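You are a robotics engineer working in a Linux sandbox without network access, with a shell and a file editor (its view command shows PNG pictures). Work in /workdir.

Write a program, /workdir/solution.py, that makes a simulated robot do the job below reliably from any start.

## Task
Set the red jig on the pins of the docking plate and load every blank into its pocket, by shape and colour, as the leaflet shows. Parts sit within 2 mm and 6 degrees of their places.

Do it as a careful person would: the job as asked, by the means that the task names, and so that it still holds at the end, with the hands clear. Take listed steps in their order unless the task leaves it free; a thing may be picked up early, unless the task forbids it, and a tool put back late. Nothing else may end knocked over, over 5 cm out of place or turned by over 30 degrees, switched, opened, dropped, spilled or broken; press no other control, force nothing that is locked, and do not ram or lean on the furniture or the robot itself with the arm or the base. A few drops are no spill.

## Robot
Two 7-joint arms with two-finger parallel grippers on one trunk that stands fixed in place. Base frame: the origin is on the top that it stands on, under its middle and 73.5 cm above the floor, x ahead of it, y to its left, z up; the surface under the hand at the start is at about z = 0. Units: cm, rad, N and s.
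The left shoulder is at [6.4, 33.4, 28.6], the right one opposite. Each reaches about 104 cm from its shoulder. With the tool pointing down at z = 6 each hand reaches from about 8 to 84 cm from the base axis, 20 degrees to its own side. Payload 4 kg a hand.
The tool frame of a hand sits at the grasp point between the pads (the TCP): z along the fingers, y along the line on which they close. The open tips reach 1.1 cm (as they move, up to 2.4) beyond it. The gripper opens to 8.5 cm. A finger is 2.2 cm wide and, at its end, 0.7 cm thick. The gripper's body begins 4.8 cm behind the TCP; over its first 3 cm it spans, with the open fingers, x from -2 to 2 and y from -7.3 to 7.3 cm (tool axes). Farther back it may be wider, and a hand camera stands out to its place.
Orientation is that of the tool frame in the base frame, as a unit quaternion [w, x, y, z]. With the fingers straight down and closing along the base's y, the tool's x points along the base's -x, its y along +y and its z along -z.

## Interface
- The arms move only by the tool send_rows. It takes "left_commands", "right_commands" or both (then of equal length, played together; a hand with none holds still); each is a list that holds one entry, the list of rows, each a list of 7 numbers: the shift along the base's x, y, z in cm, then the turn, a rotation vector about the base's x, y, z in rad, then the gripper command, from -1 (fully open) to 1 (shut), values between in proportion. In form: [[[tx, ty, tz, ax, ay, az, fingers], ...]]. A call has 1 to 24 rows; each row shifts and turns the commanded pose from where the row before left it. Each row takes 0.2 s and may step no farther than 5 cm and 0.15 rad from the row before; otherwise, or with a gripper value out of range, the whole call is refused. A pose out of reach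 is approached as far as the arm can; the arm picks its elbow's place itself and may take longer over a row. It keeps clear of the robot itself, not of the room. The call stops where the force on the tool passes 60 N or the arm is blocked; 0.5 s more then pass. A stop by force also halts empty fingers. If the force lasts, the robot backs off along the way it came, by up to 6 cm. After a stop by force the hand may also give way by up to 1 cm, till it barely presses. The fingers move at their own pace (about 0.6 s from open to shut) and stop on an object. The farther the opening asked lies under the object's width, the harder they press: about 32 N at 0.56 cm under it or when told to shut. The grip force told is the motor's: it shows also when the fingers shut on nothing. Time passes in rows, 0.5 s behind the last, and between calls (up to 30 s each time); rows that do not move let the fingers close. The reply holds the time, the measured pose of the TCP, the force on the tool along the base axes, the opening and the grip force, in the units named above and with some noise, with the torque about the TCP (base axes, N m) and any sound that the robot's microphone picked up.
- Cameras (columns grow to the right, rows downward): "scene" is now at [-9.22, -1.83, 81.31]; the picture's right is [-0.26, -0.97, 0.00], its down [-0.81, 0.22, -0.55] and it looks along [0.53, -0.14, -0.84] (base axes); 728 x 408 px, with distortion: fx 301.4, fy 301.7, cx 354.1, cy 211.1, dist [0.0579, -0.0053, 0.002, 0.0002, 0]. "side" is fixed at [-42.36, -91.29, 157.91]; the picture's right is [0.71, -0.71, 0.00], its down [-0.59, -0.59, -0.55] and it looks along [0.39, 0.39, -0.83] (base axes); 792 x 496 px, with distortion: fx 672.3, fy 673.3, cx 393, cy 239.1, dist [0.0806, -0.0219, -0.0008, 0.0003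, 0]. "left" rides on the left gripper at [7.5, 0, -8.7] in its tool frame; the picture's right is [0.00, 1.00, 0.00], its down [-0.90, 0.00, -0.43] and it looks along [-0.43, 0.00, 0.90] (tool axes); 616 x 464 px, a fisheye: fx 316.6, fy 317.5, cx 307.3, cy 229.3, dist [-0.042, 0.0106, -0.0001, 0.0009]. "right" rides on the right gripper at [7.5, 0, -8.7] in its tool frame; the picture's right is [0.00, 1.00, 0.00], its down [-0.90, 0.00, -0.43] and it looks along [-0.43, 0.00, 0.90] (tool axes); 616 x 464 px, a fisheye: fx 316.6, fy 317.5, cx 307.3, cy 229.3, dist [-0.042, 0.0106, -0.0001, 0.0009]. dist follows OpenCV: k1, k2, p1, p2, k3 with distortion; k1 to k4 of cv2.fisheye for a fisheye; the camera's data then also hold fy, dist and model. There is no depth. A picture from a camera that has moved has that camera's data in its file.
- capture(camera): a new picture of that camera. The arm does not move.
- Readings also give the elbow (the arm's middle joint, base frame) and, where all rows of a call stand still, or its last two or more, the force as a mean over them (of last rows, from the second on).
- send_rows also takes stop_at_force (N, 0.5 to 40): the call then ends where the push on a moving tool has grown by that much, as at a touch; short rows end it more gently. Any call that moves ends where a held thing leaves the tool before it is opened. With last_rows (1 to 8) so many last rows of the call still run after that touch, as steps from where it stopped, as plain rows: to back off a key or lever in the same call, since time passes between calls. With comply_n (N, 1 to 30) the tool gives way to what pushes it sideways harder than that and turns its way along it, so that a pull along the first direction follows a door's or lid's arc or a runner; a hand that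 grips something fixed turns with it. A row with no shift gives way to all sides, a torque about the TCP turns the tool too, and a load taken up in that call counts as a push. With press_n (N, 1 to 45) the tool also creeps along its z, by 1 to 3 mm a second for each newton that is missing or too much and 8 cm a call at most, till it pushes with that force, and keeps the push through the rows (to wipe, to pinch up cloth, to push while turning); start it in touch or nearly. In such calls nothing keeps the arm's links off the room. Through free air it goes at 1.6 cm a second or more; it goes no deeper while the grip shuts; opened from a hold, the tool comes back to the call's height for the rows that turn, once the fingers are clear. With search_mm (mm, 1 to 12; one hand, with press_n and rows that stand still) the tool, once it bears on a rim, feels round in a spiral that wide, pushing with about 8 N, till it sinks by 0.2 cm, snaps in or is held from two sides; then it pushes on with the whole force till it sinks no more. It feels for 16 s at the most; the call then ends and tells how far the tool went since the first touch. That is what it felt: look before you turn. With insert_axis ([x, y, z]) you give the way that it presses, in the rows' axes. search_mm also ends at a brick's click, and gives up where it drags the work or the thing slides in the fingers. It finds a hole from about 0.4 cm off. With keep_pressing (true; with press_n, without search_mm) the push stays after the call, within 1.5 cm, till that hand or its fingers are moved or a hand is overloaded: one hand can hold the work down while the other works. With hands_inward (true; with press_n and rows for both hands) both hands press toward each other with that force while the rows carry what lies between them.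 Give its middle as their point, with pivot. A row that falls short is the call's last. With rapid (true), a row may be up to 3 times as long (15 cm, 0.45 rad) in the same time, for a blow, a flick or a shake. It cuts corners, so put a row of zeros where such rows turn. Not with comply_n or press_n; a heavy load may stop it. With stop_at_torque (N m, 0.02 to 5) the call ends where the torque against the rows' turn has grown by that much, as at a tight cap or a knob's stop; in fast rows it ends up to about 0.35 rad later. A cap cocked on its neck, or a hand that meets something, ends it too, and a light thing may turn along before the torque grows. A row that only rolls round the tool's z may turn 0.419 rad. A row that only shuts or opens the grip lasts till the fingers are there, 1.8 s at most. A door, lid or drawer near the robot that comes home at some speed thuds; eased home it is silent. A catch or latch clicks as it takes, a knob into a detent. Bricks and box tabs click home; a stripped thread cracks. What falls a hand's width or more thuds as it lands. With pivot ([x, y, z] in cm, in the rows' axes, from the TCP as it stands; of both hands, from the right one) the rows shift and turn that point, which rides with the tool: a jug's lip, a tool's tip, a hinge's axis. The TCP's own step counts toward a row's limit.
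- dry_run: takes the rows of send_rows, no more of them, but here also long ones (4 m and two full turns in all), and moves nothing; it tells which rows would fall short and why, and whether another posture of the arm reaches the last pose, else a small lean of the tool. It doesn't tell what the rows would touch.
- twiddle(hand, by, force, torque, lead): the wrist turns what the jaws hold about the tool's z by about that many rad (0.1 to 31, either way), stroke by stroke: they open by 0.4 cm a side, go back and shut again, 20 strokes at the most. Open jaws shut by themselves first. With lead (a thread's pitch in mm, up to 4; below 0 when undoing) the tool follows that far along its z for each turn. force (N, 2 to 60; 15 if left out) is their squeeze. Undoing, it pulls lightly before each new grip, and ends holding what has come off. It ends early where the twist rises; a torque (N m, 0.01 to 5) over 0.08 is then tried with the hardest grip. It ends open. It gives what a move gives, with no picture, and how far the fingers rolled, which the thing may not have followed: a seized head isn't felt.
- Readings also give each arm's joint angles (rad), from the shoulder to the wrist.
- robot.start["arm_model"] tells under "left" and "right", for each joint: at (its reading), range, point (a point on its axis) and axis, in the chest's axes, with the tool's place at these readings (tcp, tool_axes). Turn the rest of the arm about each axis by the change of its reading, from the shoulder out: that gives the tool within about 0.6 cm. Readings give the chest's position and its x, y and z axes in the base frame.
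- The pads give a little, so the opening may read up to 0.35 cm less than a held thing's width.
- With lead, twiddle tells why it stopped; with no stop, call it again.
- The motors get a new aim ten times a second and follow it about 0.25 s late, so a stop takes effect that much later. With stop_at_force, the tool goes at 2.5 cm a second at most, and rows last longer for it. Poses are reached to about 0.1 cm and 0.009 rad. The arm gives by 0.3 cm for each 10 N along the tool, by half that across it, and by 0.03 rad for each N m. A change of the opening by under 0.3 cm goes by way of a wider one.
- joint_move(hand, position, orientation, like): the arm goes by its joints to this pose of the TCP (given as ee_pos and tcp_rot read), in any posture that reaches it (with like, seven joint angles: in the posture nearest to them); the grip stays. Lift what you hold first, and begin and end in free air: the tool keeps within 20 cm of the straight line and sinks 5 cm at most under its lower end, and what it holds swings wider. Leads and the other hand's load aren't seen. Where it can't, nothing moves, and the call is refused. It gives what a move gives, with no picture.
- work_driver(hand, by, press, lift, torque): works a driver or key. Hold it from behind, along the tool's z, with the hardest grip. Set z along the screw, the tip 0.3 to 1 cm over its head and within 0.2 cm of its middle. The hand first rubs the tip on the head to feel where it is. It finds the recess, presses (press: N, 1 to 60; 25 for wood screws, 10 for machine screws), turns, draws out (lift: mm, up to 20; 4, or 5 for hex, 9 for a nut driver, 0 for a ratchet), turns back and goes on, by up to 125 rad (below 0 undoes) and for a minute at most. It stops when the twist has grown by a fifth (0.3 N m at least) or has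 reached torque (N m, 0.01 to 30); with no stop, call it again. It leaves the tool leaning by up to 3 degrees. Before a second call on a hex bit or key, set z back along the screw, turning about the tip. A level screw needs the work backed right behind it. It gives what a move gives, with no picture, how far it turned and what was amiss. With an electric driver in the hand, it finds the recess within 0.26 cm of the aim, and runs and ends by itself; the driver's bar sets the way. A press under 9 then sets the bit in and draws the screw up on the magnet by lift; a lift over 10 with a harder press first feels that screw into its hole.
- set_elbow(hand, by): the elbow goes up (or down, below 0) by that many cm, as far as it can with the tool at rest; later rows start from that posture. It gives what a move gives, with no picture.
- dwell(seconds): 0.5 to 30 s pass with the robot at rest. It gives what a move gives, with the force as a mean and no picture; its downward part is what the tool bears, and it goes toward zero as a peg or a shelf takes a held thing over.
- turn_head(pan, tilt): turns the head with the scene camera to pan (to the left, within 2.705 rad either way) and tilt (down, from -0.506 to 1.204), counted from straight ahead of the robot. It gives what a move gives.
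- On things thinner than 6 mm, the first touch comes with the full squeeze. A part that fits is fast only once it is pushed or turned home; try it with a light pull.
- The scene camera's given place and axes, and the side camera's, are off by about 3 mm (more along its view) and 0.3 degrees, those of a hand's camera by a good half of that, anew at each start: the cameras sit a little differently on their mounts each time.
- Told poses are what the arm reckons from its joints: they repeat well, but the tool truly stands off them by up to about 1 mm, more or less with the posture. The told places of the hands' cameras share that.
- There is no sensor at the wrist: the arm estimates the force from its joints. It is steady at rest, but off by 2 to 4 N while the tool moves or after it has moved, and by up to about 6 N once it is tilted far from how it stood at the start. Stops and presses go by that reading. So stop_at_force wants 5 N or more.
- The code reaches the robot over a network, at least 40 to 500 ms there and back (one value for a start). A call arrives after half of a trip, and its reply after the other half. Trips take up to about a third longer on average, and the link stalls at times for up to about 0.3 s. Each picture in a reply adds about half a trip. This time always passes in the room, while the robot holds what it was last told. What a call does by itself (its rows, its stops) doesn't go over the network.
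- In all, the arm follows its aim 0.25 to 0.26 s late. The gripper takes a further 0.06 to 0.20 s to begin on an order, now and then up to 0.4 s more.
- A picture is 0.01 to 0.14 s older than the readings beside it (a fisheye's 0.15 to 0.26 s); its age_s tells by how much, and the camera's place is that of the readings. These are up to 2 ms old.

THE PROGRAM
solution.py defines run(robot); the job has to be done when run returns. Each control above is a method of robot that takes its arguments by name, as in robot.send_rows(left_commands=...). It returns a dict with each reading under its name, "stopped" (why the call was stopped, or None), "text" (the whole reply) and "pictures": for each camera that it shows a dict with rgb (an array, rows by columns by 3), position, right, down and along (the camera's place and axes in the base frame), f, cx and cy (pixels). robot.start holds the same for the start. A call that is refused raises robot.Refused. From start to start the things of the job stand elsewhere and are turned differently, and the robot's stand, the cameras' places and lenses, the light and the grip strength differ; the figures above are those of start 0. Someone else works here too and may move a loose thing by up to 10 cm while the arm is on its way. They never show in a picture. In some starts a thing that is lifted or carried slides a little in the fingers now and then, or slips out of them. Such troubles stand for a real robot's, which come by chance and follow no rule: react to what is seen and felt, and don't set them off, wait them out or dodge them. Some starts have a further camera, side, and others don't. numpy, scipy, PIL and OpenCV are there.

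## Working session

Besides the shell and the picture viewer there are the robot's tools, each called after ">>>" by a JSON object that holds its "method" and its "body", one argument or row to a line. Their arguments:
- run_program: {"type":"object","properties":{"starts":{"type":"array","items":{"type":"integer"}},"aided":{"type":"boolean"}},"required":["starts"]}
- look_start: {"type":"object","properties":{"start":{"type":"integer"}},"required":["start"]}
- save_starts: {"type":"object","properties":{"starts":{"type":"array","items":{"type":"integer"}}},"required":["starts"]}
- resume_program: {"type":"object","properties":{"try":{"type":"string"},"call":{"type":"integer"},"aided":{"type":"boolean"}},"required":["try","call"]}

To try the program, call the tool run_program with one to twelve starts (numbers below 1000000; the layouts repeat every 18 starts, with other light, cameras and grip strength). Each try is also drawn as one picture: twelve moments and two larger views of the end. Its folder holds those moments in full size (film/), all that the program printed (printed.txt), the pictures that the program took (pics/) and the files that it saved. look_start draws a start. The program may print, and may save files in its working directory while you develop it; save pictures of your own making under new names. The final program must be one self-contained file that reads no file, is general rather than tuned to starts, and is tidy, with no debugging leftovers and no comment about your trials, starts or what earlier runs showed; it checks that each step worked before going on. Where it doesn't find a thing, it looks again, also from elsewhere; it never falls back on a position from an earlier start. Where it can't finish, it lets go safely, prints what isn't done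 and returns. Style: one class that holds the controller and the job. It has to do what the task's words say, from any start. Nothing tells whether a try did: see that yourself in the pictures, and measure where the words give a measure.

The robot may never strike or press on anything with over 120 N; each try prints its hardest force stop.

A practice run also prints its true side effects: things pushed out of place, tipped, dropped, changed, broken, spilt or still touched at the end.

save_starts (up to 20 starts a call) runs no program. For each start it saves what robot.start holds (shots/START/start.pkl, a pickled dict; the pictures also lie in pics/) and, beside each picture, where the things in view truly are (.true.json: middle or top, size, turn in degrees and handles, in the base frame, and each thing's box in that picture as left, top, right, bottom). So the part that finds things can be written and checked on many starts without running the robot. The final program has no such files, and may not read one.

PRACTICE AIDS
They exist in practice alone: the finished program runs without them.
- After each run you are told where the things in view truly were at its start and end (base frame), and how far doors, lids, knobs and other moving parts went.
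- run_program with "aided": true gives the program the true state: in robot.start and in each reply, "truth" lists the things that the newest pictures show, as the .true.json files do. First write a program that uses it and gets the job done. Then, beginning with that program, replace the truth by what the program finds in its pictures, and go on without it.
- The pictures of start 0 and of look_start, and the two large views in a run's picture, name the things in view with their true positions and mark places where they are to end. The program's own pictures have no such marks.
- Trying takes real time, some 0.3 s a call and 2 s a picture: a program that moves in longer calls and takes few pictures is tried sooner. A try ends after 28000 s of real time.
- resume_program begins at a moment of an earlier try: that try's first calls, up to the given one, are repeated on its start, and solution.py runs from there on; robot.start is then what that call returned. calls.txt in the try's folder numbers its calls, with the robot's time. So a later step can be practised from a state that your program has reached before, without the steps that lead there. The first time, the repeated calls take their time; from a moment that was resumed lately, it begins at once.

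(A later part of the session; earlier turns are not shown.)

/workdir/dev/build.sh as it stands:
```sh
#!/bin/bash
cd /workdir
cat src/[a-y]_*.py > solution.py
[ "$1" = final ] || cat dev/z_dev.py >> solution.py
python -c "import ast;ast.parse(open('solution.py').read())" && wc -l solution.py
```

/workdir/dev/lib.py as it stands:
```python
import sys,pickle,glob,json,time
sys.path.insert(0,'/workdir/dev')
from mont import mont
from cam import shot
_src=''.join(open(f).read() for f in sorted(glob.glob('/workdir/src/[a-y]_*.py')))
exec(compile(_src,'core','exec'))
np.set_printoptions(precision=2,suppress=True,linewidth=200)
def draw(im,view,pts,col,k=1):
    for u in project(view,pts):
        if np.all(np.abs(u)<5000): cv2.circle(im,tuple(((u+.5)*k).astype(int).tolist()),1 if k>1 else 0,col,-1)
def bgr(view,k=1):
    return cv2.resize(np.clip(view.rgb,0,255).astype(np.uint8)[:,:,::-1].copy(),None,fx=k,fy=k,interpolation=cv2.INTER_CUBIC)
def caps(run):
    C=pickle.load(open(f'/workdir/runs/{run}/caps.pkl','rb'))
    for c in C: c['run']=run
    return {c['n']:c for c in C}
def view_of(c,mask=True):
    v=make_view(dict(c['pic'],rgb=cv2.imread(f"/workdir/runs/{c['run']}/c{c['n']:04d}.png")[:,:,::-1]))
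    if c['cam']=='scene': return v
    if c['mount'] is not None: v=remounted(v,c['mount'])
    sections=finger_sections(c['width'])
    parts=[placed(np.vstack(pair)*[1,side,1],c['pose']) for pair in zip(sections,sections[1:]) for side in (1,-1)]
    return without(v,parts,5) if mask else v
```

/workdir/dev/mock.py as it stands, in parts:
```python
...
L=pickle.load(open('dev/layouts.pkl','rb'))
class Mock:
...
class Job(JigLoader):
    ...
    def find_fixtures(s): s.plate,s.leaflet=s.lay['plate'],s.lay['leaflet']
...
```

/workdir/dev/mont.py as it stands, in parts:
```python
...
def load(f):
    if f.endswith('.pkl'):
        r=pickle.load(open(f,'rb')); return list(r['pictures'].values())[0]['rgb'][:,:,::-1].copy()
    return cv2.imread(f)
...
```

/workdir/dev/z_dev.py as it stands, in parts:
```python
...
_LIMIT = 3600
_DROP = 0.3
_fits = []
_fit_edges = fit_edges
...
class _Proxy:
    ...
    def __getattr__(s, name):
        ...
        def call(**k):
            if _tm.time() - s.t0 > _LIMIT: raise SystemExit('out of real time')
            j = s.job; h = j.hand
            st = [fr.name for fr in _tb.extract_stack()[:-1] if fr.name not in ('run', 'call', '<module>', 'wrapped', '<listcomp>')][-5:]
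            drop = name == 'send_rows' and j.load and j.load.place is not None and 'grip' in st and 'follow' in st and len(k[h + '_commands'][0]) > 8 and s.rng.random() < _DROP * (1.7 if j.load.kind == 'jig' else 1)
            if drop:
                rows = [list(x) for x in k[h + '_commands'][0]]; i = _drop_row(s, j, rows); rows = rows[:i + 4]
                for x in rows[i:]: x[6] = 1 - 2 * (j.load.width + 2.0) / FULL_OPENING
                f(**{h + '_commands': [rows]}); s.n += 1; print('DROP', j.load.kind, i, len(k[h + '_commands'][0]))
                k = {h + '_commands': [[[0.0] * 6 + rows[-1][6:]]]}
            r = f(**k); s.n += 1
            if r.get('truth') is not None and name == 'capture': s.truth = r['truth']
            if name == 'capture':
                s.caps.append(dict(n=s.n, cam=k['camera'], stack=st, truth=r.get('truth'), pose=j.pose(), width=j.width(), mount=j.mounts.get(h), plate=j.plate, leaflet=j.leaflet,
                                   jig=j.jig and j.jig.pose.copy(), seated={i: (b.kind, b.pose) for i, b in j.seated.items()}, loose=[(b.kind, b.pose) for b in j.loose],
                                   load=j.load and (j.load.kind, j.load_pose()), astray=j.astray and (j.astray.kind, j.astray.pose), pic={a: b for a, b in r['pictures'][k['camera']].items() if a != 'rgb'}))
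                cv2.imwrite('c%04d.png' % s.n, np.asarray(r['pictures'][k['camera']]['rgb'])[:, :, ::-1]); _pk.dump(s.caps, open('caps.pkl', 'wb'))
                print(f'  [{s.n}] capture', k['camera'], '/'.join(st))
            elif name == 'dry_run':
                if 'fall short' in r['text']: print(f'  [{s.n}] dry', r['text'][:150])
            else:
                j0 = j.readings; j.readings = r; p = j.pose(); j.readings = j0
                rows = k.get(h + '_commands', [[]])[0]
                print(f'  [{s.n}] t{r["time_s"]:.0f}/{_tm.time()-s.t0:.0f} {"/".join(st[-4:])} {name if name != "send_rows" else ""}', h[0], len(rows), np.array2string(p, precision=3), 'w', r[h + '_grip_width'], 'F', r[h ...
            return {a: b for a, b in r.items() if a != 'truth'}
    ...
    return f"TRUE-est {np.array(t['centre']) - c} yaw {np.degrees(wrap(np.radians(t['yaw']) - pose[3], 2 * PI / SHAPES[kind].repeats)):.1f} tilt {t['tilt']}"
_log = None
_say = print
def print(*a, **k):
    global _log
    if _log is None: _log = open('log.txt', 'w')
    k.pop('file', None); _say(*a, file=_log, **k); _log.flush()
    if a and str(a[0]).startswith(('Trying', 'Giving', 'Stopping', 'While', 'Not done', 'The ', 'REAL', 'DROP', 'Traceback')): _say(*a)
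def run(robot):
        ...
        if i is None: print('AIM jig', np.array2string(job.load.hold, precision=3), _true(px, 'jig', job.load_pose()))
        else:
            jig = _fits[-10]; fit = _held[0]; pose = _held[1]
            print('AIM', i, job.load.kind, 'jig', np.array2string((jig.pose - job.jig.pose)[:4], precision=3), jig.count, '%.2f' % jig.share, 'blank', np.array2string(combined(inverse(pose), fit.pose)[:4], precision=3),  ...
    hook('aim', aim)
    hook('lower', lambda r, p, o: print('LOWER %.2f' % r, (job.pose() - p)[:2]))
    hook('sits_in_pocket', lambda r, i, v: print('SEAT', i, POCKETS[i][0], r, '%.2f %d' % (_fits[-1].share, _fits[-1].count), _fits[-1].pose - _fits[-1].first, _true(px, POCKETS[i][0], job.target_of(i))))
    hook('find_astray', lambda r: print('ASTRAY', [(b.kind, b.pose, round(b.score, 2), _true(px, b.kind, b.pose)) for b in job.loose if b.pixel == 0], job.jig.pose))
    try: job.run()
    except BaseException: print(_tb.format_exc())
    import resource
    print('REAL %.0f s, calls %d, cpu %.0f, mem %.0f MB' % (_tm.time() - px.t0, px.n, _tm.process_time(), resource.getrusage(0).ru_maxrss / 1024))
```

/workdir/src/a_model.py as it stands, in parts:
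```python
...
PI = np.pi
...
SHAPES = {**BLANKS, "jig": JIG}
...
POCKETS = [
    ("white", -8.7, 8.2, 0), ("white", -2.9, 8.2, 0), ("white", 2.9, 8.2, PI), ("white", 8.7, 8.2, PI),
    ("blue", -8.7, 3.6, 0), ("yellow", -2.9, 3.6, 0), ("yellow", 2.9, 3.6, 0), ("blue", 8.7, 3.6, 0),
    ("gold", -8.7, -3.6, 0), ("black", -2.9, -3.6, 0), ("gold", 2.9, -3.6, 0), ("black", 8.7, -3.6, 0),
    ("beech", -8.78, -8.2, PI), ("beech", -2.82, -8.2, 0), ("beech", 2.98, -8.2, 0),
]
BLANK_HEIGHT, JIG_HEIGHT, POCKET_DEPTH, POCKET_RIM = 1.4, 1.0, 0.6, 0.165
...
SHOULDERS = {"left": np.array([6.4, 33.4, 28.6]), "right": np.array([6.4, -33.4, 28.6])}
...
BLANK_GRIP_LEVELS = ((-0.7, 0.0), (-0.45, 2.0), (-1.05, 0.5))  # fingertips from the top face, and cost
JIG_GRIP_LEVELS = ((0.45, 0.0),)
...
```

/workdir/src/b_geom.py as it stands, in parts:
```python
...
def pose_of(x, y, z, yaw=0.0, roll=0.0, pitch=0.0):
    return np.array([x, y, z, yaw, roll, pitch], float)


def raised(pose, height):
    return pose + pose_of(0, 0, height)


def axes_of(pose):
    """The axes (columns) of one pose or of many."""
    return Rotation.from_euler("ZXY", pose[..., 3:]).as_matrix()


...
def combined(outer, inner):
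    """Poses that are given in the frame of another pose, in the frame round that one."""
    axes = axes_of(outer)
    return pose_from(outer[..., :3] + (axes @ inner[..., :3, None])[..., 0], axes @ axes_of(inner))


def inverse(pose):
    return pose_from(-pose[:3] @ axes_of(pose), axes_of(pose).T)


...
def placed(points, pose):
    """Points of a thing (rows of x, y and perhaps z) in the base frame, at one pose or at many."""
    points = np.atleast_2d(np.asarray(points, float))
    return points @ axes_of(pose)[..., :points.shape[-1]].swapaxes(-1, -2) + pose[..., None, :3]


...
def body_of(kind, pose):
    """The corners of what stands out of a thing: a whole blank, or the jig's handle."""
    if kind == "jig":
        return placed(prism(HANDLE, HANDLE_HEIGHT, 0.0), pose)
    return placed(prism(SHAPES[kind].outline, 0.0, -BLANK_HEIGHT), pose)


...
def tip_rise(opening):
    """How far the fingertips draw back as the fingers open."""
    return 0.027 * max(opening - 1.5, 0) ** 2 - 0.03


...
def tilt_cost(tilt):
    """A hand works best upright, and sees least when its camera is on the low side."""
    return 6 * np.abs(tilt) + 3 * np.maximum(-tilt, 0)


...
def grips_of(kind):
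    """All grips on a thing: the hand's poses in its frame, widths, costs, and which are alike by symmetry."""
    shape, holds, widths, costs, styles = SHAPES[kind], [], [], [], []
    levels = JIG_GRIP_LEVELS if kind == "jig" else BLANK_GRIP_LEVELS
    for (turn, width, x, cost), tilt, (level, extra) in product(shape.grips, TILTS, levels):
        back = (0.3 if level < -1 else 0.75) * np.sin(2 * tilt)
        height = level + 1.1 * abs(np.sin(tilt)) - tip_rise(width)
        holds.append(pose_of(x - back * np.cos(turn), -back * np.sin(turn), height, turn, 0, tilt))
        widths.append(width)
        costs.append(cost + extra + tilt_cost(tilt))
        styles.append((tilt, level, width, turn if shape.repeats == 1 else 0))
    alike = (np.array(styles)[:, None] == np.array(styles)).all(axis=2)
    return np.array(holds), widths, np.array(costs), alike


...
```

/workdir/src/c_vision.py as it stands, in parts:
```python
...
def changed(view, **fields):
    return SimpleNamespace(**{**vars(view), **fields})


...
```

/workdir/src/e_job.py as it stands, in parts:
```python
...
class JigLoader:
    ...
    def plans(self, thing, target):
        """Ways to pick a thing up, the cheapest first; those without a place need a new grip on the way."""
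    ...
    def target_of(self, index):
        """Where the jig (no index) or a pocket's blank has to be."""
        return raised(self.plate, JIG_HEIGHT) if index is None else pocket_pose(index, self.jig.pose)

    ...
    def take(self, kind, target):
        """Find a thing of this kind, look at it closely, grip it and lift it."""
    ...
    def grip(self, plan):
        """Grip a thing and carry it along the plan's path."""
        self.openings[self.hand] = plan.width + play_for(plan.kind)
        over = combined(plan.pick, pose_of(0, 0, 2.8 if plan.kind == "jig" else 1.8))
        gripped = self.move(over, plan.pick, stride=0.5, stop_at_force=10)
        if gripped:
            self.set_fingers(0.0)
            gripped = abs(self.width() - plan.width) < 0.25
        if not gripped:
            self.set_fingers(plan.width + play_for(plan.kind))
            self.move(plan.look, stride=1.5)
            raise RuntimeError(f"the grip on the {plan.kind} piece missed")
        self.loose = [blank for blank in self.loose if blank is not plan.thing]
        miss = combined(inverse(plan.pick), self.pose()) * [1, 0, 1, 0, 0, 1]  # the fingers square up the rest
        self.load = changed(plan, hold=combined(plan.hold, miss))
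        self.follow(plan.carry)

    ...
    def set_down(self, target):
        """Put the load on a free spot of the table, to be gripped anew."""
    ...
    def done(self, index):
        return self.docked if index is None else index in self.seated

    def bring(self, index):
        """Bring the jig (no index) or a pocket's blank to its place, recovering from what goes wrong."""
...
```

```bash
cd /workdir; cat > dev/t17.py <<'E'
from mock import *
lay=L[8]; R=Mock(lay,0); J=Job(R,lay); R.job=J
J.find_fixtures(); J.jig=SimpleNamespace(kind='jig',pose=raised(J.plate,1.0)); J.docked=True; J.mounts={h:np.zeros(6) for h in SHOULDERS}
print(J.plate)
for kind,idx in (('white',0),('yellow',5),('gold',8),('beech',12)):
  for way,h in SHAPES[kind].sides:
    for yaw in (0,1.5,3,4.5):
        p=placed([(17,-8)],J.plate)[0]
        t=SimpleNamespace(kind=kind,pose=pose_of(p[0],p[1],h,yaw,-way,PI/2),score=1,pixel=0.)
        J.loose=[t]
        P=J.plans(t,J.target_of(idx))
        print(kind,round(way,1),yaw,'lowest %.2f'%body_of(kind,t.pose)[:,2].min(),len(P),[(round(q.cost,1),q.hand[0],q.width,q.place is not None,np.round(np.degrees(np.arccos(axes_of(q.pick)[2,2]))),np.round(q.hold[[2,5]],2)) for q in P[:2]])
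E
python dev/t17.py
```

```text
[35.96 11.14  0.8  -1.57  0.    0.  ]
white 1.6 0 lowest -0.00 0 []
white 1.6 1.5 lowest -0.00 0 []
white 1.6 3 lowest -0.00 0 []
white 1.6 4.5 lowest -0.00 2 [(np.float64(20.6), 'l', 3.8, False, np.float64(45.0), array([-0.39,  0.78])), (np.float64(23.4), 'l', 3.8, False, np.float64(45.0), array([-0.39, -0.78]))]
white -1.6 0 lowest -0.00 0 []
white -1.6 1.5 lowest -0.00 0 []
white -1.6 3 lowest 0.00 0 []
white -1.6 4.5 lowest -0.00 2 [(np.float64(20.6), 'l', 3.8, False, np.float64(45.0), array([-0.39,  0.78])), (np.float64(23.4), 'l', 3.8, False, np.float64(45.0), array([-0.39, -0.78]))]
white 0 0 lowest -0.00 18 [(np.float64(13.8), 'r', 2.6, False, np.float64(45.0), array([-0.28,  0.78])), (np.float64(14.1), 'r', 2.6, False, np.float64(45.0), array([0.07, 0.78]))]
white 0 1.5 lowest 0.00 2 [(np.float64(12.1), 'r', 2.6, False, np.float64(45.0), array([-0.28,  0.78])), (np.float64(19.2), 'l', 2.6, False, np.float64(45.0), array([-0.28,  0.78]))]
white 0 3 lowest 0.00 0 []
white 0 4.5 lowest -0.00 10 [(np.float64(15.1), 'l', 2.6, True, np.float64(45.0), array([0.07, 0.78])), (np.float64(15.9), 'l', 2.6, True, np.float64(45.0), array([0.32, 0.78]))]
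white 3.1 0 lowest -0.00 22 [(np.float64(9.0), 'r', 2.6, True, np.float64(45.0), array([0.07, 0.78])), (np.float64(9.7), 'r', 2.6, True, np.float64(45.0), array([0.32, 0.78]))]
white 3.1 1.5 lowest 0.00 2 [(np.float64(12.1), 'r', 2.6, False, np.float64(45.0), array([-0.28,  0.78])), (np.float64(19.2), 'l', 2.6, False, np.float64(45.0), array([-0.28,  0.78]))]
white 3.1 3 lowest -0.00 0 []
white 3.1 4.5 lowest -0.00 10 [(np.float64(14.7), 'l', 2.6, True, np.float64(45.0), array([0.07, 0.78])), (np.float64(15.4), 'l', 2.6, True, np.float64(45.0), array([0.32, 0.78]))]
yellow 1.6 0 lowest 0.00 0 []
yellow 1.6 1.5 lowest 0.00 0 []
yellow 1.6 3 lowest 0.00 0 []
yellow 1.6 4.5 lowest 0.00 2 [(np.float64(31.1), 'l', 3.2, False, np.float64(45.0), array([-0.32,  0.78])), (np.float64(33.9), 'l', 3.2, False, np.float64(45.0), array([-0.32, -0.78]))]
gold 0 0 lowest -0.01 0 []
gold 0 1.5 lowest -0.01 0 []
gold 0 3 lowest -0.01 0 []
gold 0 4.5 lowest -0.01 2 [(np.float64(19.2), 'l', 2.8, False, np.float64(45.0), array([-0.29,  0.78])), (np.float64(21.9), 'l', 2.8, False, np.float64(45.0), array([-0.29, -0.78]))]
beech 1.6 0 lowest 0.00 0 []
beech 1.6 1.5 lowest 0.00 0 []
beech 1.6 3 lowest -0.00 0 []
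beech 1.6 4.5 lowest -0.00 2 [(np.float64(27.1), 'l', 3.6, False, np.float64(45.0), array([-0.37,  0.78])), (np.float64(29.9), 'l', 3.6, False, np.float64(45.0), array([-0.37, -0.78]))]
beech -1.6 0 lowest 0.00 0 []
beech -1.6 1.5 lowest 0.00 0 []
beech -1.6 3 lowest 0.00 0 []
beech -1.6 4.5 lowest 0.00 2 [(np.float64(27.1), 'l', 3.6, False, np.float64(45.0), array([-0.37,  0.78])), (np.float64(29.9), 'l', 3.6, False, np.float64(45.0), array([-0.37, -0.78]))]
beech 3.1 0 lowest -0.00 0 []
beech 3.1 1.5 lowest 0.00 0 []
beech 3.1 3 lowest -0.00 0 []
beech 3.1 4.5 lowest -0.00 2 [(np.float64(19.1), 'l', 2.6, False, np.float64(45.0), array([-0.28,  0.78])), (np.float64(21.9), 'l', 2.6, False, np.float64(45.0), array([-0.28, -0.78]))]core:902: UserWarning: Gimbal lock detected. Setting third angle to zero since it is not possible to uniquely determine all angles.
core:903: UserWarning: Gimbal lock detected. Setting third angle to zero since it is not possible to uniquely determine all angles.
```

```bash
cd /workdir; grep -n "back = " dev/src_012/b_geom.py; python - <<'E'
import re
p='src/b_geom.py'; s=open(p).read()
old=s[s.index('    shape, holds, widths, costs, styles = SHAPES[kind]'):s.index('    alike = (np.array(styles)')]
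new='''    shape, holds, widths, costs, styles = SHAPES[kind], [], [], [], []
    leans = [(tilt, level + 1.1 * abs(np.sin(tilt)), 0.75 * np.sin(2 * tilt), extra)
             for tilt in TILTS for level, extra in (JIG_GRIP_LEVELS if kind == "jig" else BLANK_GRIP_LEVELS)]
    leans += [(side * PI / 2, -BLANK_HEIGHT / 2, side * 0.5, 0.0) for side in (1, -1) if kind != "jig"]  # edge-on
    for (turn, width, x, cost), (tilt, level, beyond, extra) in product(shape.grips, leans):
        holds.append(pose_of(x - beyond * np.cos(turn), -beyond * np.sin(turn), level - tip_rise(width), turn, 0, tilt))
        widths.append(width)
        costs.append(cost + extra + tilt_cost(tilt))
        styles.append((tilt, level, width, turn if shape.repeats == 1 else 0))
'''
s=s.replace(old,new); open(p,'w').write(s)
p='src/e_job.py'; s=open(p).read()
s=s.replace('''        self.load = changed(plan, hold=combined(plan.hold, miss))
''','''        hold = combined(plan.hold, miss)
        if abs(hold[5]) > 1:  # held edge-on, a blank is set down leaning and falls onto its foot
            hold[[2, 5]] = -0.2, np.copysign(PI / 4, hold[5])
        self.load = changed(plan, hold=hold)
''')
open(p,'w').write(s)
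E
python dev/t17.py 2>/dev/null | sed 's/np.float64//g'
```

```text
204:        back = 0.75 * np.sin(2 * tilt)
[35.96 11.14  0.8  -1.57  0.    0.  ]
white 1.6 0 lowest -0.00 4 [((19.1), 'r', 3.8, False, (0.0), array([-0.81,  1.57])), ((22.9), 'r', 3.8, False, (0.0), array([-0.81, -1.57]))]
white 1.6 1.5 lowest -0.00 4 [((17.7), 'r', 3.8, False, (nan), array([-0.81,  1.57])), ((23.5), 'r', 3.8, False, (0.0), array([-0.81, -1.57]))]
white 1.6 3 lowest -0.00 4 [((18.2), 'r', 3.8, False, (0.0), array([-0.81,  1.57])), ((23.9), 'r', 3.8, False, (0.0), array([-0.81, -1.57]))]
white 1.6 4.5 lowest -0.00 4 [((20.6), 'r', 3.8, False, (0.0), array([-0.81,  1.57])), ((23.4), 'r', 3.8, False, (0.0), array([-0.81, -1.57]))]
white -1.6 0 lowest -0.00 4 [((19.1), 'r', 3.8, False, (0.0), array([-0.81,  1.57])), ((22.9), 'r', 3.8, False, (0.0), array([-0.81, -1.57]))]
white -1.6 1.5 lowest -0.00 4 [((17.7), 'r', 3.8, False, (nan), array([-0.81,  1.57])), ((23.5), 'r', 3.8, False, (0.0), array([-0.81, -1.57]))]
white -1.6 3 lowest 0.00 4 [((18.2), 'r', 3.8, False, (0.0), array([-0.81,  1.57])), ((23.9), 'r', 3.8, False, (0.0), array([-0.81, -1.57]))]
white -1.6 4.5 lowest -0.00 4 [((20.6), 'r', 3.8, False, (0.0), array([-0.81,  1.57])), ((23.4), 'r', 3.8, False, (0.0), array([-0.81, -1.57]))]
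white 0 0 lowest -0.00 20 [((14.1), 'r', 2.6, False, (45.0), array([0.07, 0.78])), ((14.6), 'r', 2.6, False, (45.0), array([-0.28,  0.78]))]
white 0 1.5 lowest 0.00 4 [((16.2), 'r', 2.6, False, (nan), array([-0.7 ,  1.57])), ((22.0), 'r', 2.6, False, (0.0), array([-0.7 , -1.57]))]
white 0 3 lowest 0.00 4 [((15.7), 'r', 2.6, False, (0.0), array([-0.7 ,  1.57])), ((21.4), 'r', 2.6, False, (0.0), array([-0.7 , -1.57]))]
white 0 4.5 lowest -0.00 14 [((15.1), 'l', 2.6, True, (45.0), array([0.07, 0.78])), ((15.9), 'l', 2.6, True, (45.0), array([0.32, 0.78]))]
white 3.1 0 lowest -0.00 24 [((9.0), 'r', 2.6, True, (45.0), array([0.07, 0.78])), ((9.7), 'r', 2.6, True, (45.0), array([0.32, 0.78]))]
white 3.1 1.5 lowest 0.00 4 [((16.2), 'r', 2.6, False, (nan), array([-0.7 ,  1.57])), ((22.0), 'r', 2.6, False, (0.0), array([-0.7 , -1.57]))]
white 3.1 3 lowest -0.00 4 [((15.7), 'r', 2.6, False, (0.0), array([-0.7 ,  1.57])), ((21.4), 'r', 2.6, False, (0.0), array([-0.7 , -1.57]))]
white 3.1 4.5 lowest -0.00 14 [((14.7), 'l', 2.6, True, (45.0), array([0.07, 0.78])), ((15.4), 'l', 2.6, True, (45.0), array([0.32, 0.78]))]
yellow 1.6 0 lowest 0.00 4 [((29.1), 'r', 3.2, False, (0.0), array([-0.75,  1.57])), ((32.9), 'r', 3.2, False, (0.0), array([-0.75, -1.57]))]
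yellow 1.6 1.5 lowest 0.00 4 [((28.2), 'r', 3.2, False, (nan), array([-0.75,  1.57])), ((34.0), 'r', 3.2, False, (0.0), array([-0.75, -1.57]))]
yellow 1.6 3 lowest 0.00 4 [((28.2), 'r', 3.2, False, (0.0), array([-0.75,  1.57])), ((33.9), 'r', 3.2, False, (0.0), array([-0.75, -1.57]))]
yellow 1.6 4.5 lowest 0.00 4 [((30.6), 'r', 3.2, False, (0.0), array([-0.75,  1.57])), ((33.4), 'r', 3.2, False, (0.0), array([-0.75, -1.57]))]
gold 0 0 lowest -0.01 4 [((17.6), 'r', 2.8, False, (0.0), array([-0.72,  1.57])), ((21.3), 'r', 2.8, False, (0.0), array([-0.72, -1.57]))]
gold 0 1.5 lowest -0.01 4 [((16.2), 'r', 2.8, False, (nan), array([-0.72,  1.57])), ((22.0), 'r', 2.8, False, (0.0), array([-0.72, -1.57]))]
gold 0 3 lowest -0.01 4 [((16.6), 'r', 2.8, False, (0.0), array([-0.72,  1.57])), ((22.3), 'r', 2.8, False, (0.0), array([-0.72, -1.57]))]
gold 0 4.5 lowest -0.01 4 [((18.4), 'r', 2.8, False, (0.0), array([-0.72,  1.57])), ((21.1), 'r', 2.8, False, (0.0), array([-0.72, -1.57]))]
beech 1.6 0 lowest 0.00 4 [((26.2), 'r', 3.6, False, (0.0), array([-0.79,  1.57])), ((30.0), 'r', 3.6, False, (0.0), array([-0.79, -1.57]))]
beech 1.6 1.5 lowest 0.00 4 [((24.2), 'r', 3.6, False, (nan), array([-0.79,  1.57])), ((30.0), 'r', 3.6, False, (0.0), array([-0.79, -1.57]))]
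beech 1.6 3 lowest -0.00 4 [((25.3), 'r', 3.6, False, (0.0), array([-0.79,  1.57])), ((31.0), 'r', 3.6, False, (0.0), array([-0.79, -1.57]))]
beech 1.6 4.5 lowest -0.00 4 [((27.0), 'r', 3.6, False, (0.0), array([-0.79,  1.57])), ((29.7), 'r', 3.6, False, (0.0), array([-0.79, -1.57]))]
beech -1.6 0 lowest 0.00 4 [((26.2), 'r', 3.6, False, (0.0), array([-0.79,  1.57])), ((30.0), 'r', 3.6, False, (0.0), array([-0.79, -1.57]))]
beech -1.6 1.5 lowest 0.00 4 [((24.2), 'r', 3.6, False, (nan), array([-0.79,  1.57])), ((30.0), 'r', 3.6, False, (0.0), array([-0.79, -1.57]))]
beech -1.6 3 lowest 0.00 4 [((25.3), 'r', 3.6, False, (0.0), array([-0.79,  1.57])), ((31.0), 'r', 3.6, False, (0.0), array([-0.79, -1.57]))]
beech -1.6 4.5 lowest 0.00 4 [((27.0), 'r', 3.6, False, (0.0), array([-0.79,  1.57])), ((29.7), 'r', 3.6, False, (0.0), array([-0.79, -1.57]))]
beech 3.1 0 lowest -0.00 4 [((18.3), 'r', 2.6, False, (0.0), array([-0.7 ,  1.57])), ((22.1), 'r', 2.6, False, (0.0), array([-0.7 , -1.57]))]
beech 3.1 1.5 lowest 0.00 4 [((16.2), 'r', 2.6, False, (nan), array([-0.7 ,  1.57])), ((22.0), 'r', 2.6, False, (0.0), array([-0.7 , -1.57]))]
beech 3.1 3 lowest -0.00 4 [((17.6), 'r', 2.6, False, (0.0), array([-0.7 ,  1.57])), ((23.2), 'r', 2.6, False, (0.0), array([-0.7 , -1.57]))]
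beech 3.1 4.5 lowest -0.00 4 [((18.3), 'r', 2.6, False, (0.0), array([-0.7 ,  1.57])), ((21.1), 'r', 2.6, False, (0.0), array([-0.7 , -1.57]))]
```

```bash
cd /workdir; python - <<'E'
p='dev/z_dev.py'; s=open(p).read()
s=s.replace("_DROP = 0.3\n","_DROP = 0.08\n_JIGDROP = 0.51\n_STAND = 0.4\n")
s=s.replace("s.rng.random() < _DROP * (1.7 if j.load.kind == 'jig' else 1)","s.rng.random() < (_JIGDROP if j.load.kind == 'jig' else _DROP)")
s=s.replace("_log = None\n",'''def _stand_up(job, index, rng):
    global grips_of
    kind = POCKETS[index][0]; orig = grips_of; plans = job.plans; target = job.target_of(index)
    holds, widths, costs, alike = orig(kind)
    grips_of = lambda k: (holds, widths, costs + 100 * (np.abs(np.abs(holds[:, 5]) - 0.78) > 0.01) + 100 * (holds[:, 2] < 0.1), alike)
    job.plans = lambda thing, target: [changed(q, place=None, hold=combined(inverse(thing.pose), q.pick)) for q in plans(thing, target) if abs(q.pick[5]) > 0.7]
    try: job.take(kind, target)
    finally: grips_of = orig; del job.plans
    job.load.hold[5] *= -1; job.load.hold[2] = -0.2
    job.set_down(target); b = job.loose.pop()
    print('DROP stood', kind, b.pose)
    job.astray = SimpleNamespace(kind=kind, pose=b.pose + pose_of(*rng.uniform(-3, 3, 2), 2))
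_log = None
''')
s=s.replace("    try: job.run()\n",'''    bring = job.bring; stood = set()
    def bring2(index):
        if index is not None and index not in stood and not job.done(index) and not job.load and not job.astray and px.rng.random() < _STAND:
            try: _stand_up(job, index, px.rng)
            except (RuntimeError, LookupError) as e: print('DROP stand failed', e)
        stood.add(index); return bring(index)
    job.bring = bring2
    try: job.run()
''')
open(p,'w').write(s)
E
dev/build.sh
```

```text
1572 solution.py
```

>>> {"method": "run_program", "body": {
  "starts": [10,11,13,14,15],
  "aided": true
}}

```text
start 10: the program ran to its end; ended at 3142 s after 1207 calls; force stops 0; side effects: none; picture: runs/013_start10/film.png
truly, at the start (base frame, cm): red jig middle [36.8, 45.4, 1.7], turned -55.0 degrees; white name blank middle [52.0, -30.0, 0.7], turned -176.0 degrees; white name blank middle [25.6, -15.4, 0.7], turned 153.0 degrees; white name blank middle [48.3, -19.9, 0.7], turned -35.0 degrees; white name blank middle [38.9, -33.1, 0.7], turned -89.0 degrees; blue hexagon blank middle [48.2, -11.7, 0.7], turned 68.0 degrees; yellow hexagon blank middle [31.7, -40.2, 0.7], turned -1.0 degrees; yellow hexagon blank middle [14.1, -17.3, 0.7], turned 141.0 degrees; blue hexagon blank middle [44.7, -31.2, 0.7], turned 164.0 degrees; gold round blank middle [26.7, -21.1, 0.7], turned -178.0 degrees; black round blank middle [21.6, -31.4, 0.7], turned -106.0 degrees; gold round blank middle [33.8, -10.4, 0.7], turned 72.0 degrees; black round blank middle [31.5, -30.8, 0.7], turned -60.0 degrees; beech shield blank middle [37.6, -18.8, 0.7], turned -140.0 degrees; beech shield blank middle [16.0, -36.4, 0.7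], turned -135.0 degrees; beech shield blank middle [42.9, -9.9, 0.7], turned -9.0 degrees
truly, at the end (base frame, cm): red jig middle [36.0, 6.0, 2.5], turned -90.0 degrees; white name blank middle [44.2, -2.7, 1.9], turned 90.0 degrees; white name blank middle [44.2, 8.8, 1.9], turned -90.0 degrees; white name blank middle [44.1, 14.6, 2.2], turned 88.0 degrees; white name blank middle [44.2, 3.1, 1.9], turned 90.0 degrees; blue hexagon blank middle [39.6, -2.7, 1.9], turned 90.0 degrees; yellow hexagon blank middle [40.1, -7.2, 2.2], turned 11.0 degrees; yellow hexagon blank middle [39.6, 3.1, 1.9], turned -150.0 degrees; blue hexagon blank middle [39.6, 14.6, 1.9], turned -90.0 degrees; gold round blank middle [32.4, 3.1, 1.9], turned 122.0 degrees; black round blank middle [32.4, 8.8, 1.9], turned 40.0 degrees; gold round blank middle [32.4, 14.7, 1.9], turned 46.0 degrees; black round blank middle [32.4, -2.7, 1.9], turned -29.0 degrees; beech shield blank middle [27.8, 14.7, 1.9], turned 90.0 degrees; beech shield blank middle [27.8, 8.8, 1.9], turned -90.0 degrees; beech shield blank middle [27.8, 3.0, 1.9], turned -90.0 degrees
lution.py", line 1444, in run
    self.bring(index)
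    ~~~~~~~~~~^^^^^^^
  File "solution.py", line 1567, in bring2
    stood.add(index); return bring(index)
                             ~~~~~^^^^^^^
  File "solution.py", line 1399, in bring
    self.take(kind, self.target_of(index))
    ~~~~~~~~~^^^^^^^^^^^^^^^^^^^^^^^^^^^^^
  File "solution.py", line 1250, in take
    seen, surveys = self.survey(), surveys + 1
                    ~~~~~~~~~~~^^
  File "solution.py", line 1164, in survey
    self.use(hand)
    ~~~~~~~~^^^^^^
  File "solution.py", line 1002, in use
    self.park()
    ~~~~~~~~~^^
  File "solution.py", line 996, in park
    if in_the_way and not self.travel(self.views_of(self.hand, spot, 20, self.pose()[3])):
                          ~~~~~~~~~~~^^^^^^^^^^^^^^^^^^^^^^^^^^^^^^^^^^^^^^^^^^^^^^^^^^^^
  File "solution.py", line 962, in travel
    if self.in_reach(path):
       ~~~~~~~~~~~~~^^^^^^
  File "solution.py", line 820, in in_reach
    return "fall short" not in self.robot.dry_run(**{self.hand + "_commands": [rows]})["text"]
                               ~~~~~~~~~~~~~~~~~~^^^^^^^^^^^^^^^^^^^^^^^^^^^^^^^^^^^^^
  File "solution.py", line 1486, in call
    if _tm.time() - s.t0 > _LIMIT: raise SystemExit('out of real time')
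                                   ^^^^^^^^^^^^^^^^^^^^^^^^^^^^^^^^^^^^
SystemExit: out of real time

During handling of the above exception, another exception occurred:

Traceback (most recent call last):
  File "solution.py", line 1569, in run
    try: job.run()
         ~~~~~~~^^
  File "solution.py", line 1452, in run
    self.finish()
    ~~~~~~~~~~~^^
  File "solution.py", line 1428, in finish
    self.park()
    ~~~~~~~~~^^
  File "solution.py", line 996, in park
    if in_the_way and not self.travel(self.views_of(self.hand, spot, 20, self.pose()[3])):
                          ~~~~~~~~~~~^^^^^^^^^^^^^^^^^^^^^^^^^^^^^^^^^^^^^^^^^^^^^^^^^^^^
  File "solution.py", line 962, in travel
    if self.in_reach(path):
       ~~~~~~~~~~~~~^^^^^^
  File "solution.py", line 820, in in_reach
    return "fall short" not in self.robot.dry_run(**{self.hand + "_commands": [rows]})["text"]
                               ~~~~~~~~~~~~~~~~~~^^^^^^^^^^^^^^^^^^^^^^^^^^^^^^^^^^^^^
  File "solution.py", line 1486, in call
    if _tm.time() - s.t0 > _LIMIT: raise SystemExit('out of real time')
                                   ^^^^^^^^^^^^^^^^^^^^^^^^^^^^^^^^^^^^
SystemExit: out of real time

REAL 3602 s, calls 1207, cpu 232, mem 234 MB

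start 11: the program ran to its end; ended at 2665 s after 1348 calls; force stops 0; side effects: none; picture: runs/013_start11/film.png
truly, at the start (base frame, cm): red jig middle [32.1, 46.6, 1.7], turned 94.0 degrees; white name blank middle [26.1, -27.9, 0.7], turned 46.0 degrees; white name blank middle [29.3, -8.3, 0.7], turned -145.0 degrees; white name blank middle [53.0, -15.7, 0.7], turned 157.0 degrees; white name blank middle [42.5, -20.5, 0.7], turned -107.0 degrees; blue hexagon blank middle [41.3, -6.6, 0.7], turned -93.0 degrees; yellow hexagon blank middle [27.5, -38.6, 0.7], turned 116.0 degrees; yellow hexagon blank middle [23.7, -13.8, 0.7], turned -98.0 degrees; blue hexagon blank middle [34.7, -28.1, 0.7], turned -19.0 degrees; gold round blank middle [29.7, -17.5, 0.7], turned 159.0 degrees; black round blank middle [6.3, -16.8, 0.7], turned 84.0 degrees; gold round blank middle [14.6, 3.6, 0.7], turned 118.0 degrees; black round blank middle [15.4, -23.2, 0.7], turned 97.0 degrees; beech shield blank middle [43.2, -14.7, 0.7], turned -78.0 degrees; beech shield blank middle [19.3, -40.3, 0.7], turned -147.0 degrees; beech shield blank middle [35.4, -9.0, 0.7], turned -24.0 degrees
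truly, at the end (base frame, cm): red jig middle [31.0, 11.0, 2.5], turned -90.0 degrees; white name blank middle [37.2, -9.1, 0.7], turned 90.0 degrees; white name blank middle [39.3, 2.3, 1.9], turned 90.0 degrees; white name blank middle [39.2, 8.1, 1.9], turned 90.0 degrees; white name blank middle [39.3, 19.7, 1.9], turned -90.0 degrees; blue hexagon blank middle [34.6, 2.3, 1.9], turned 30.0 degrees; yellow hexagon blank middle [34.6, 8.1, 1.9], turned -90.0 degrees; yellow hexagon blank middle [34.7, 13.9, 1.9], turned -150.0 degrees; blue hexagon blank middle [34.6, 19.7, 1.9], turned 30.0 degrees; gold round blank middle [27.4, 19.7, 1.9], turned -111.0 degrees; black round blank middle [27.5, 13.9, 1.9], turned 24.0 degrees; gold round blank middle [27.4, 8.1, 1.9], turned 30.0 degrees; black round blank middle [27.5, 2.3, 1.9], turned 25.0 degrees; beech shield blank middle [39.3, -15.0, 1.3], turned 13.0 degrees; beech shield blank middle [22.9, 13.7, 1.9], turned -90.0 degrees; beech shield blank middle [22.9, 19.8, 1.9], turned 90.0 degrees
g again: the jig piece slipped out of the fingers.
DROP stood white [ 37.1  -14.88   1.4   -2.94   0.     0.  ]
DROP white 5 14
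Trying again: the white piece slipped out of the fingers.
DROP stood yellow [ 25.1  -11.87   1.4    0.39   0.     0.  ]
DROP yellow 9 18
Trying again: the yellow piece slipped out of the fingers.
DROP stood blue [ 37.1  -14.88   1.4    1.49   0.     0.  ]
DROP stood gold [13.1   6.13  1.4  -0.79  0.    0.  ]
DROP stood black [ 22.1  -14.87   1.4   -0.26   0.     0.  ]
DROP stood beech [ 43.1  -14.88   1.4   -1.34   0.     0.  ]
Giving this up for now: no beech piece that a hand can take was found.
Trying again: it found no way there; nothing moved.
Trying again: it found no way there; nothing moved.
Trying again: it found no way there; nothing moved.
Trying again: it found no way there; nothing moved.
Trying again: it found no way there; nothing moved.
Trying again: it found no way there; nothing moved.
Trying again: it found no way there; nothing moved.
Trying again: it found no way there; nothing moved.
The white blank of pocket 2 doesn't seem to sit right.
The white blank of pocket 3 doesn't seem to sit right.
The white blank of pocket 4 doesn't seem to sit right.
The yellow blank of pocket 6 doesn't seem to sit right.
The yellow blank of pocket 7 doesn't seem to sit right.
The gold blank of pocket 9 doesn't seem to sit right.
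The black blank of pocket 10 doesn't seem to sit right.
The gold blank of pocket 11 doesn't seem to sit right.
The black blank of pocket 12 doesn't seem to sit right.
The beech blank of pocket 14 doesn't seem to sit right.
Trying again: the white piece doesn't go home.
Trying again: the white piece doesn't go home.
Trying again: the white piece doesn't go home.
Trying again: the white piece doesn't go home.
Trying again: the white piece doesn't go home.
Trying again: the white piece doesn't go home.
Trying again: the white piece doesn't go home.
Trying again: the white piece doesn't go home.
Trying again: the white piece doesn't go home.
Giving this up for now: no beech piece that a hand can take was found.
The white blank of pocket 2 doesn't seem to sit right.
The gold blank of pocket 9 doesn't seem to sit right.
The gold blank of pocket 11 doesn't seem to sit right.
The beech blank of pocket 14 doesn't seem to sit right.
Not done: pocket 2 lacks its white blank; pocket 11 lacks its gold blank; pocket 14 lacks its beech blank; pocket 15 lacks its beech blank.
REAL 3101 s, calls 1340, cpu 318, mem 230 MB

start 13: the program ran to its end; ended at 3105 s after 1248 calls; force stops 0; side effects: jig blank is still touched; picture: runs/013_start13/film.png
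truly, at the start (base frame, cm): red jig middle [28.9, 37.8, 1.7], turned 13.0 degrees; white name blank middle [39.3, -41.7, 0.7], turned 99.0 degrees; white name blank middle [21.3, -11.9, 0.7], turned -16.0 degrees; white name blank middle [51.9, -21.8, 0.7], turned -80.0 degrees; white name blank middle [45.7, -21.3, 0.7], turned -87.0 degrees; blue hexagon blank middle [48.3, -9.5, 0.7], turned 39.0 degrees; yellow hexagon blank middle [41.1, -33.6, 0.7], turned 120.0 degrees; yellow hexagon blank middle [31.4, -22.4, 0.7], turned 2.0 degrees; blue hexagon blank middle [49.9, -30.2, 0.7], turned -81.0 degrees; gold round blank middle [25.6, -24.4, 0.7], turned -70.0 degrees; black round blank middle [6.1, -19.4, 0.7], turned -64.0 degrees; gold round blank middle [31.1, -13.3, 0.7], turned -86.0 degrees; black round blank middle [31.0, -31.6, 0.7], turned -113.0 degrees; beech shield blank middle [36.2, -12.1, 0.7], turned -70.0 degrees; beech shield blank middle [22.5, -40.3, 0.7], turned 39.0 degrees; beech shield blank middle [41.8, -14.5, 0.7], turned 45.0 degrees
truly, at the end (base frame, cm): red jig middle [36.0, 6.0, 2.5], turned -90.0 degrees; white name blank middle [44.2, -2.6, 1.9], turned 90.0 degrees; white name blank middle [21.3, -11.9, 0.7], turned -16.0 degrees; white name blank middle [44.2, 14.8, 1.9], turned -90.0 degrees; white name blank middle [44.3, 8.7, 2.5], turned -91.0 degrees; blue hexagon blank middle [39.6, -2.7, 1.9], turned 150.0 degrees; yellow hexagon blank middle [39.6, 8.9, 1.9], turned 150.0 degrees; yellow hexagon blank middle [39.6, 3.2, 1.9], turned -30.0 degrees; blue hexagon blank middle [39.6, 14.7, 1.9], turned 90.0 degrees; gold round blank middle [32.4, 14.7, 1.9], turned -39.0 degrees; black round blank middle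 [32.4, -2.6, 1.9], turned -154.0 degrees; gold round blank middle [32.4, 3.2, 1.9], turned 6.0 degrees; black round blank middle [32.4, 8.9, 1.9], turned -114.0 degrees; beech shield blank middle [44.2, -18.4, 1.3], turned 24.0 degrees; beech shield blank middle [27.8, 8.9, 1.9], turned -90.0 degrees; beech shield blank middle [27.8, 14.9, 1.9], turned 90.0 degrees
't go home.
Trying again: the white piece doesn't go home.
Trying again: the white piece slipped out of the fingers.
Traceback (most recent call last):
  File "solution.py", line 1444, in run
    self.bring(index)
    ~~~~~~~~~~^^^^^^^
  File "solution.py", line 1567, in bring2
    stood.add(index); return bring(index)
                             ~~~~~^^^^^^^
  File "solution.py", line 1401, in bring
    self.put(index)
    ~~~~~~~~^^^^^^^
  File "solution.py", line 1364, in put
    self.move(raised(self.pose(), 1.0), raised(place, LIFT), stride=1.0, rest=2)
    ~~~~~~~~~^^^^^^^^^^^^^^^^^^^^^^^^^^^^^^^^^^^^^^^^^^^^^^^^^^^^^^^^^^^^^^^^^^^
  File "solution.py", line 799, in move
    arrived = self.send(rows + self.rest(rest), **options)
  File "solution.py", line 778, in send
    self.readings = self.robot.send_rows(**{self.hand + "_commands": [rows[first:first + 24]]}, **options)
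                    ~~~~~~~~~~~~~~~~~~~~^^^^^^^^^^^^^^^^^^^^^^^^^^^^^^^^^^^^^^^^^^^^^^^^^^^^^^^^^^^^^^^^^^
  File "solution.py", line 1486, in call
    if _tm.time() - s.t0 > _LIMIT: raise SystemExit('out of real time')
                                   ^^^^^^^^^^^^^^^^^^^^^^^^^^^^^^^^^^^^
SystemExit: out of real time

During handling of the above exception, another exception occurred:

Traceback (most recent call last):
  File "solution.py", line 1569, in run
    try: job.run()
         ~~~~~~~^^
  File "solution.py", line 1452, in run
    self.finish()
    ~~~~~~~~~~~^^
  File "solution.py", line 1425, in finish
    self.lower(raised(self.pose(), -8), 8)
    ~~~~~~~~~~^^^^^^^^^^^^^^^^^^^^^^^^^^^^
  File "solution.py", line 1543, in wrapped
    r = f(*a, **k); return r
  File "solution.py", line 1289, in lower
    self.move(raised(place, over), raised(place, -0.4), stride=0.3, stop_at_force=8)
    ~~~~~~~~~^^^^^^^^^^^^^^^^^^^^^^^^^^^^^^^^^^^^^^^^^^^^^^^^^^^^^^^^^^^^^^^^^^^^^^^
  File "solution.py", line 799, in move
    arrived = self.send(rows + self.rest(rest), **options)
  File "solution.py", line 778, in send
    self.readings = self.robot.send_rows(**{self.hand + "_commands": [rows[first:first + 24]]}, **options)
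                    ~~~~~~~~~~~~~~~~~~~~^^^^^^^^^^^^^^^^^^^^^^^^^^^^^^^^^^^^^^^^^^^^^^^^^^^^^^^^^^^^^^^^^^
  File "solution.py", line 1486, in call
    if _tm.time() - s.t0 > _LIMIT: raise SystemExit('out of real time')
                                   ^^^^^^^^^^^^^^^^^^^^^^^^^^^^^^^^^^^^
SystemExit: out of real time

REAL 3606 s, calls 1248, cpu 235, mem 234 MB

start 14: the program ran to its end; ended at 608 s after 335 calls; force stops 0; side effects: none; picture: runs/013_start14/film.png
truly, at the start (base frame, cm): red jig middle [37.7, 48.6, 1.7], turned 150.0 degrees; white name blank middle [46.4, -28.9, 0.7], turned 154.0 degrees; white name blank middle [16.2, -16.2, 0.7], turned -134.0 degrees; white name blank middle [57.2, -22.0, 0.7], turned 37.0 degrees; white name blank middle [31.6, -17.3, 0.7], turned -58.0 degrees; blue hexagon blank middle [45.1, -10.0, 0.7], turned 12.0 degrees; yellow hexagon blank middle [35.1, -40.4, 0.7], turned -68.0 degrees; yellow hexagon blank middle [32.3, -10.9, 0.7], turned 111.0 degrees; blue hexagon blank middle [44.4, -34.6, 0.7], turned 155.0 degrees; gold round blank middle [30.1, -23.3, 0.7], turned -102.0 degrees; black round blank middle [16.5, -33.3, 0.7], turned 47.0 degrees; gold round blank middle [23.7, -11.0, 0.7], turned -154.0 degrees; black round blank middle [22.8, -27.8, 0.7], turned -148.0 degrees; beech shield blank middle [50.1, -20.8, 0.7], turned 137.0 degrees; beech shield blank middle [25.3, -35.4, 0.7], turned 137.0 degrees; beech shield blank middle [38.1, -10.3, 0.7], turned -174.0 degrees
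truly, at the end (base frame, cm): red jig middle [36.0, 6.0, 2.5], turned -90.0 degrees; white name blank middle [44.2, 14.8, 1.9], turned -90.0 degrees; white name blank middle [44.2, -2.7, 1.9], turned 90.0 degrees; white name blank middle [44.2, 3.1, 1.9], turned 90.0 degrees; white name blank middle [44.2, 8.9, 1.9], turned -90.0 degrees; blue hexagon blank middle [39.6, -2.7, 1.9], turned 89.0 degrees; yellow hexagon blank middle [39.5, 3.2, 1.9], turned -30.0 degrees; yellow hexagon blank middle [39.6, 8.9, 1.9], turned -31.0 degrees; blue hexagon blank middle [39.6, 14.7, 1.9], turned -149.0 degrees; gold round blank middle [32.3, 3.1, 1.9], turned -72.0 degrees; black round blank middle [32.3, -2.7, 1.9], turned 47.0 degrees; gold round blank middle [32.4, 14.8, 1.9], turned -122.0 degrees; black round blank middle [32.4, 8.9, 1.9], turned -178.0 degrees; beech shield blank middle [27.8, 14.8, 1.9], turned 90.0 degrees; beech shield blank middle [27.8, 8.8, 1.9], turned -90.0 degrees; beech shield blank middle [27.8, 3.0, 1.9], turned -90.0 degrees
DROP jig 17 24
Trying again: the jig piece slipped out of the fingers.
DROP stood yellow [ 30.07 -14.06   1.4    0.65   0.     0.  ]
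Trying again: the gold piece slipped out of the fingers.
The jig is docked and loaded.
REAL 795 s, calls 335, cpu 45, mem 184 MB

start 15: the program ran to its end; ended at 3093 s after 1651 calls; force stops 0; side effects: none; picture: runs/013_start15/film.png
truly, at the start (base frame, cm): red jig middle [31.9, 26.7, 1.7], turned -77.0 degrees; white name blank middle [38.1, -58.1, 0.7], turned 95.0 degrees; white name blank middle [19.2, -20.8, 0.7], turned -10.0 degrees; white name blank middle [53.0, -39.0, 0.7], turned -11.0 degrees; white name blank middle [34.0, -44.0, 0.7], turned -5.0 degrees; blue hexagon blank middle [44.6, -33.6, 0.7], turned 86.0 degrees; yellow hexagon blank middle [29.5, -54.1, 0.7], turned -50.0 degrees; yellow hexagon blank middle [23.5, -44.6, 0.7], turned -172.0 degrees; blue hexagon blank middle [50.2, -46.7, 0.7], turned 21.0 degrees; gold round blank middle [22.5, -37.2, 0.7], turned 76.0 degrees; black round blank middle [6.5, -49.4, 0.7], turned 104.0 degrees; gold round blank middle [29.5, -30.1, 0.7], turned -66.0 degrees; black round blank middle [31.8, -37.8, 0.7], turned -92.0 degrees; beech shield blank middle [45.2, -40.1, 0.7], turned -121.0 degrees; beech shield blank middle [29.1, -59.9, 0.7], turned -74.0 degrees; beech shield blank middle [37.5, -37.0, 0.7], turned -69.0 degrees
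truly, at the end (base frame, cm): red jig middle [36.0, -14.0, 2.5], turned -90.0 degrees; white name blank middle [44.2, -5.4, 1.9], turned -90.0 degrees; white name blank middle [44.2, -17.0, 1.9], turned 90.0 degrees; white name blank middle [44.2, -22.8, 1.9], turned 91.0 degrees; white name blank middle [44.2, -11.2, 1.9], turned -90.0 degrees; blue hexagon blank middle [39.6, -22.8, 1.9], turned 90.0 degrees; yellow hexagon blank middle [39.6, -11.2, 1.9], turned 90.0 degrees; yellow hexagon blank middle [23.2, -52.2, 1.4], turned -11.0 degrees; blue hexagon blank middle [39.7, -5.3, 1.9], turned 31.0 degrees; gold round blank middle [32.4, -17.0, 1.9], turned 76.0 degrees; black round blank middle [32.4, -22.8, 1.9], turned -166.0 degrees; gold round blank middle [32.4, -5.3, 1.9], turned -1.0 degrees; black round blank middle [32.4, -11.1, 1.9], turned -62.0 degrees; beech shield blank middle [47.2, -38.5, 1.3], turned -168.0 degrees; beech shield blank middle [27.8, -11.2, 1.9], turned -90.0 degrees; beech shield blank middle [27.9, -5.2, 1.9], turned 90.0 degrees
DROP jig 17 24
Trying again: the jig piece slipped out of the fingers.
DROP jig 5 14
Trying again: the jig piece slipped out of the fingers.
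DROP stood white [ 38.95 -57.98   1.4    1.65   0.     0.  ]
DROP stood white [ 35.98 -42.97   1.4    1.49   0.     0.  ]
DROP stood white [15.07 -9.92  1.4   0.62  0.    0.  ]
DROP stood blue [ 47.98 -46.     1.4    0.63   0.     0.  ]
DROP stood yellow [ 23.96 -51.94   1.4    3.51   0.     0.  ]
Giving this up for now: no yellow piece that a hand can take was found.
Trying again: the grip on the gold piece missed.
DROP stood beech [ 36.01 -33.97   1.4   -2.76   0.     0.  ]
DROP stood beech [ 44.99 -39.99   1.4   -1.33   0.     0.  ]
DROP stand failed no beech piece that a hand can take was found
Giving this up for now: no beech piece that a hand can take was found.
Giving this up for now: no yellow piece that a hand can take was found.
Giving this up for now: no beech piece that a hand can take was found.
Giving this up for now: no yellow piece that a hand can take was found.
Giving this up for now: no beech piece that a hand can take was found.
Not done: pocket 7 lacks its yellow blank; pocket 15 lacks its beech blank.
REAL 3383 s, calls 1651, cpu 336, mem 231 MB
```

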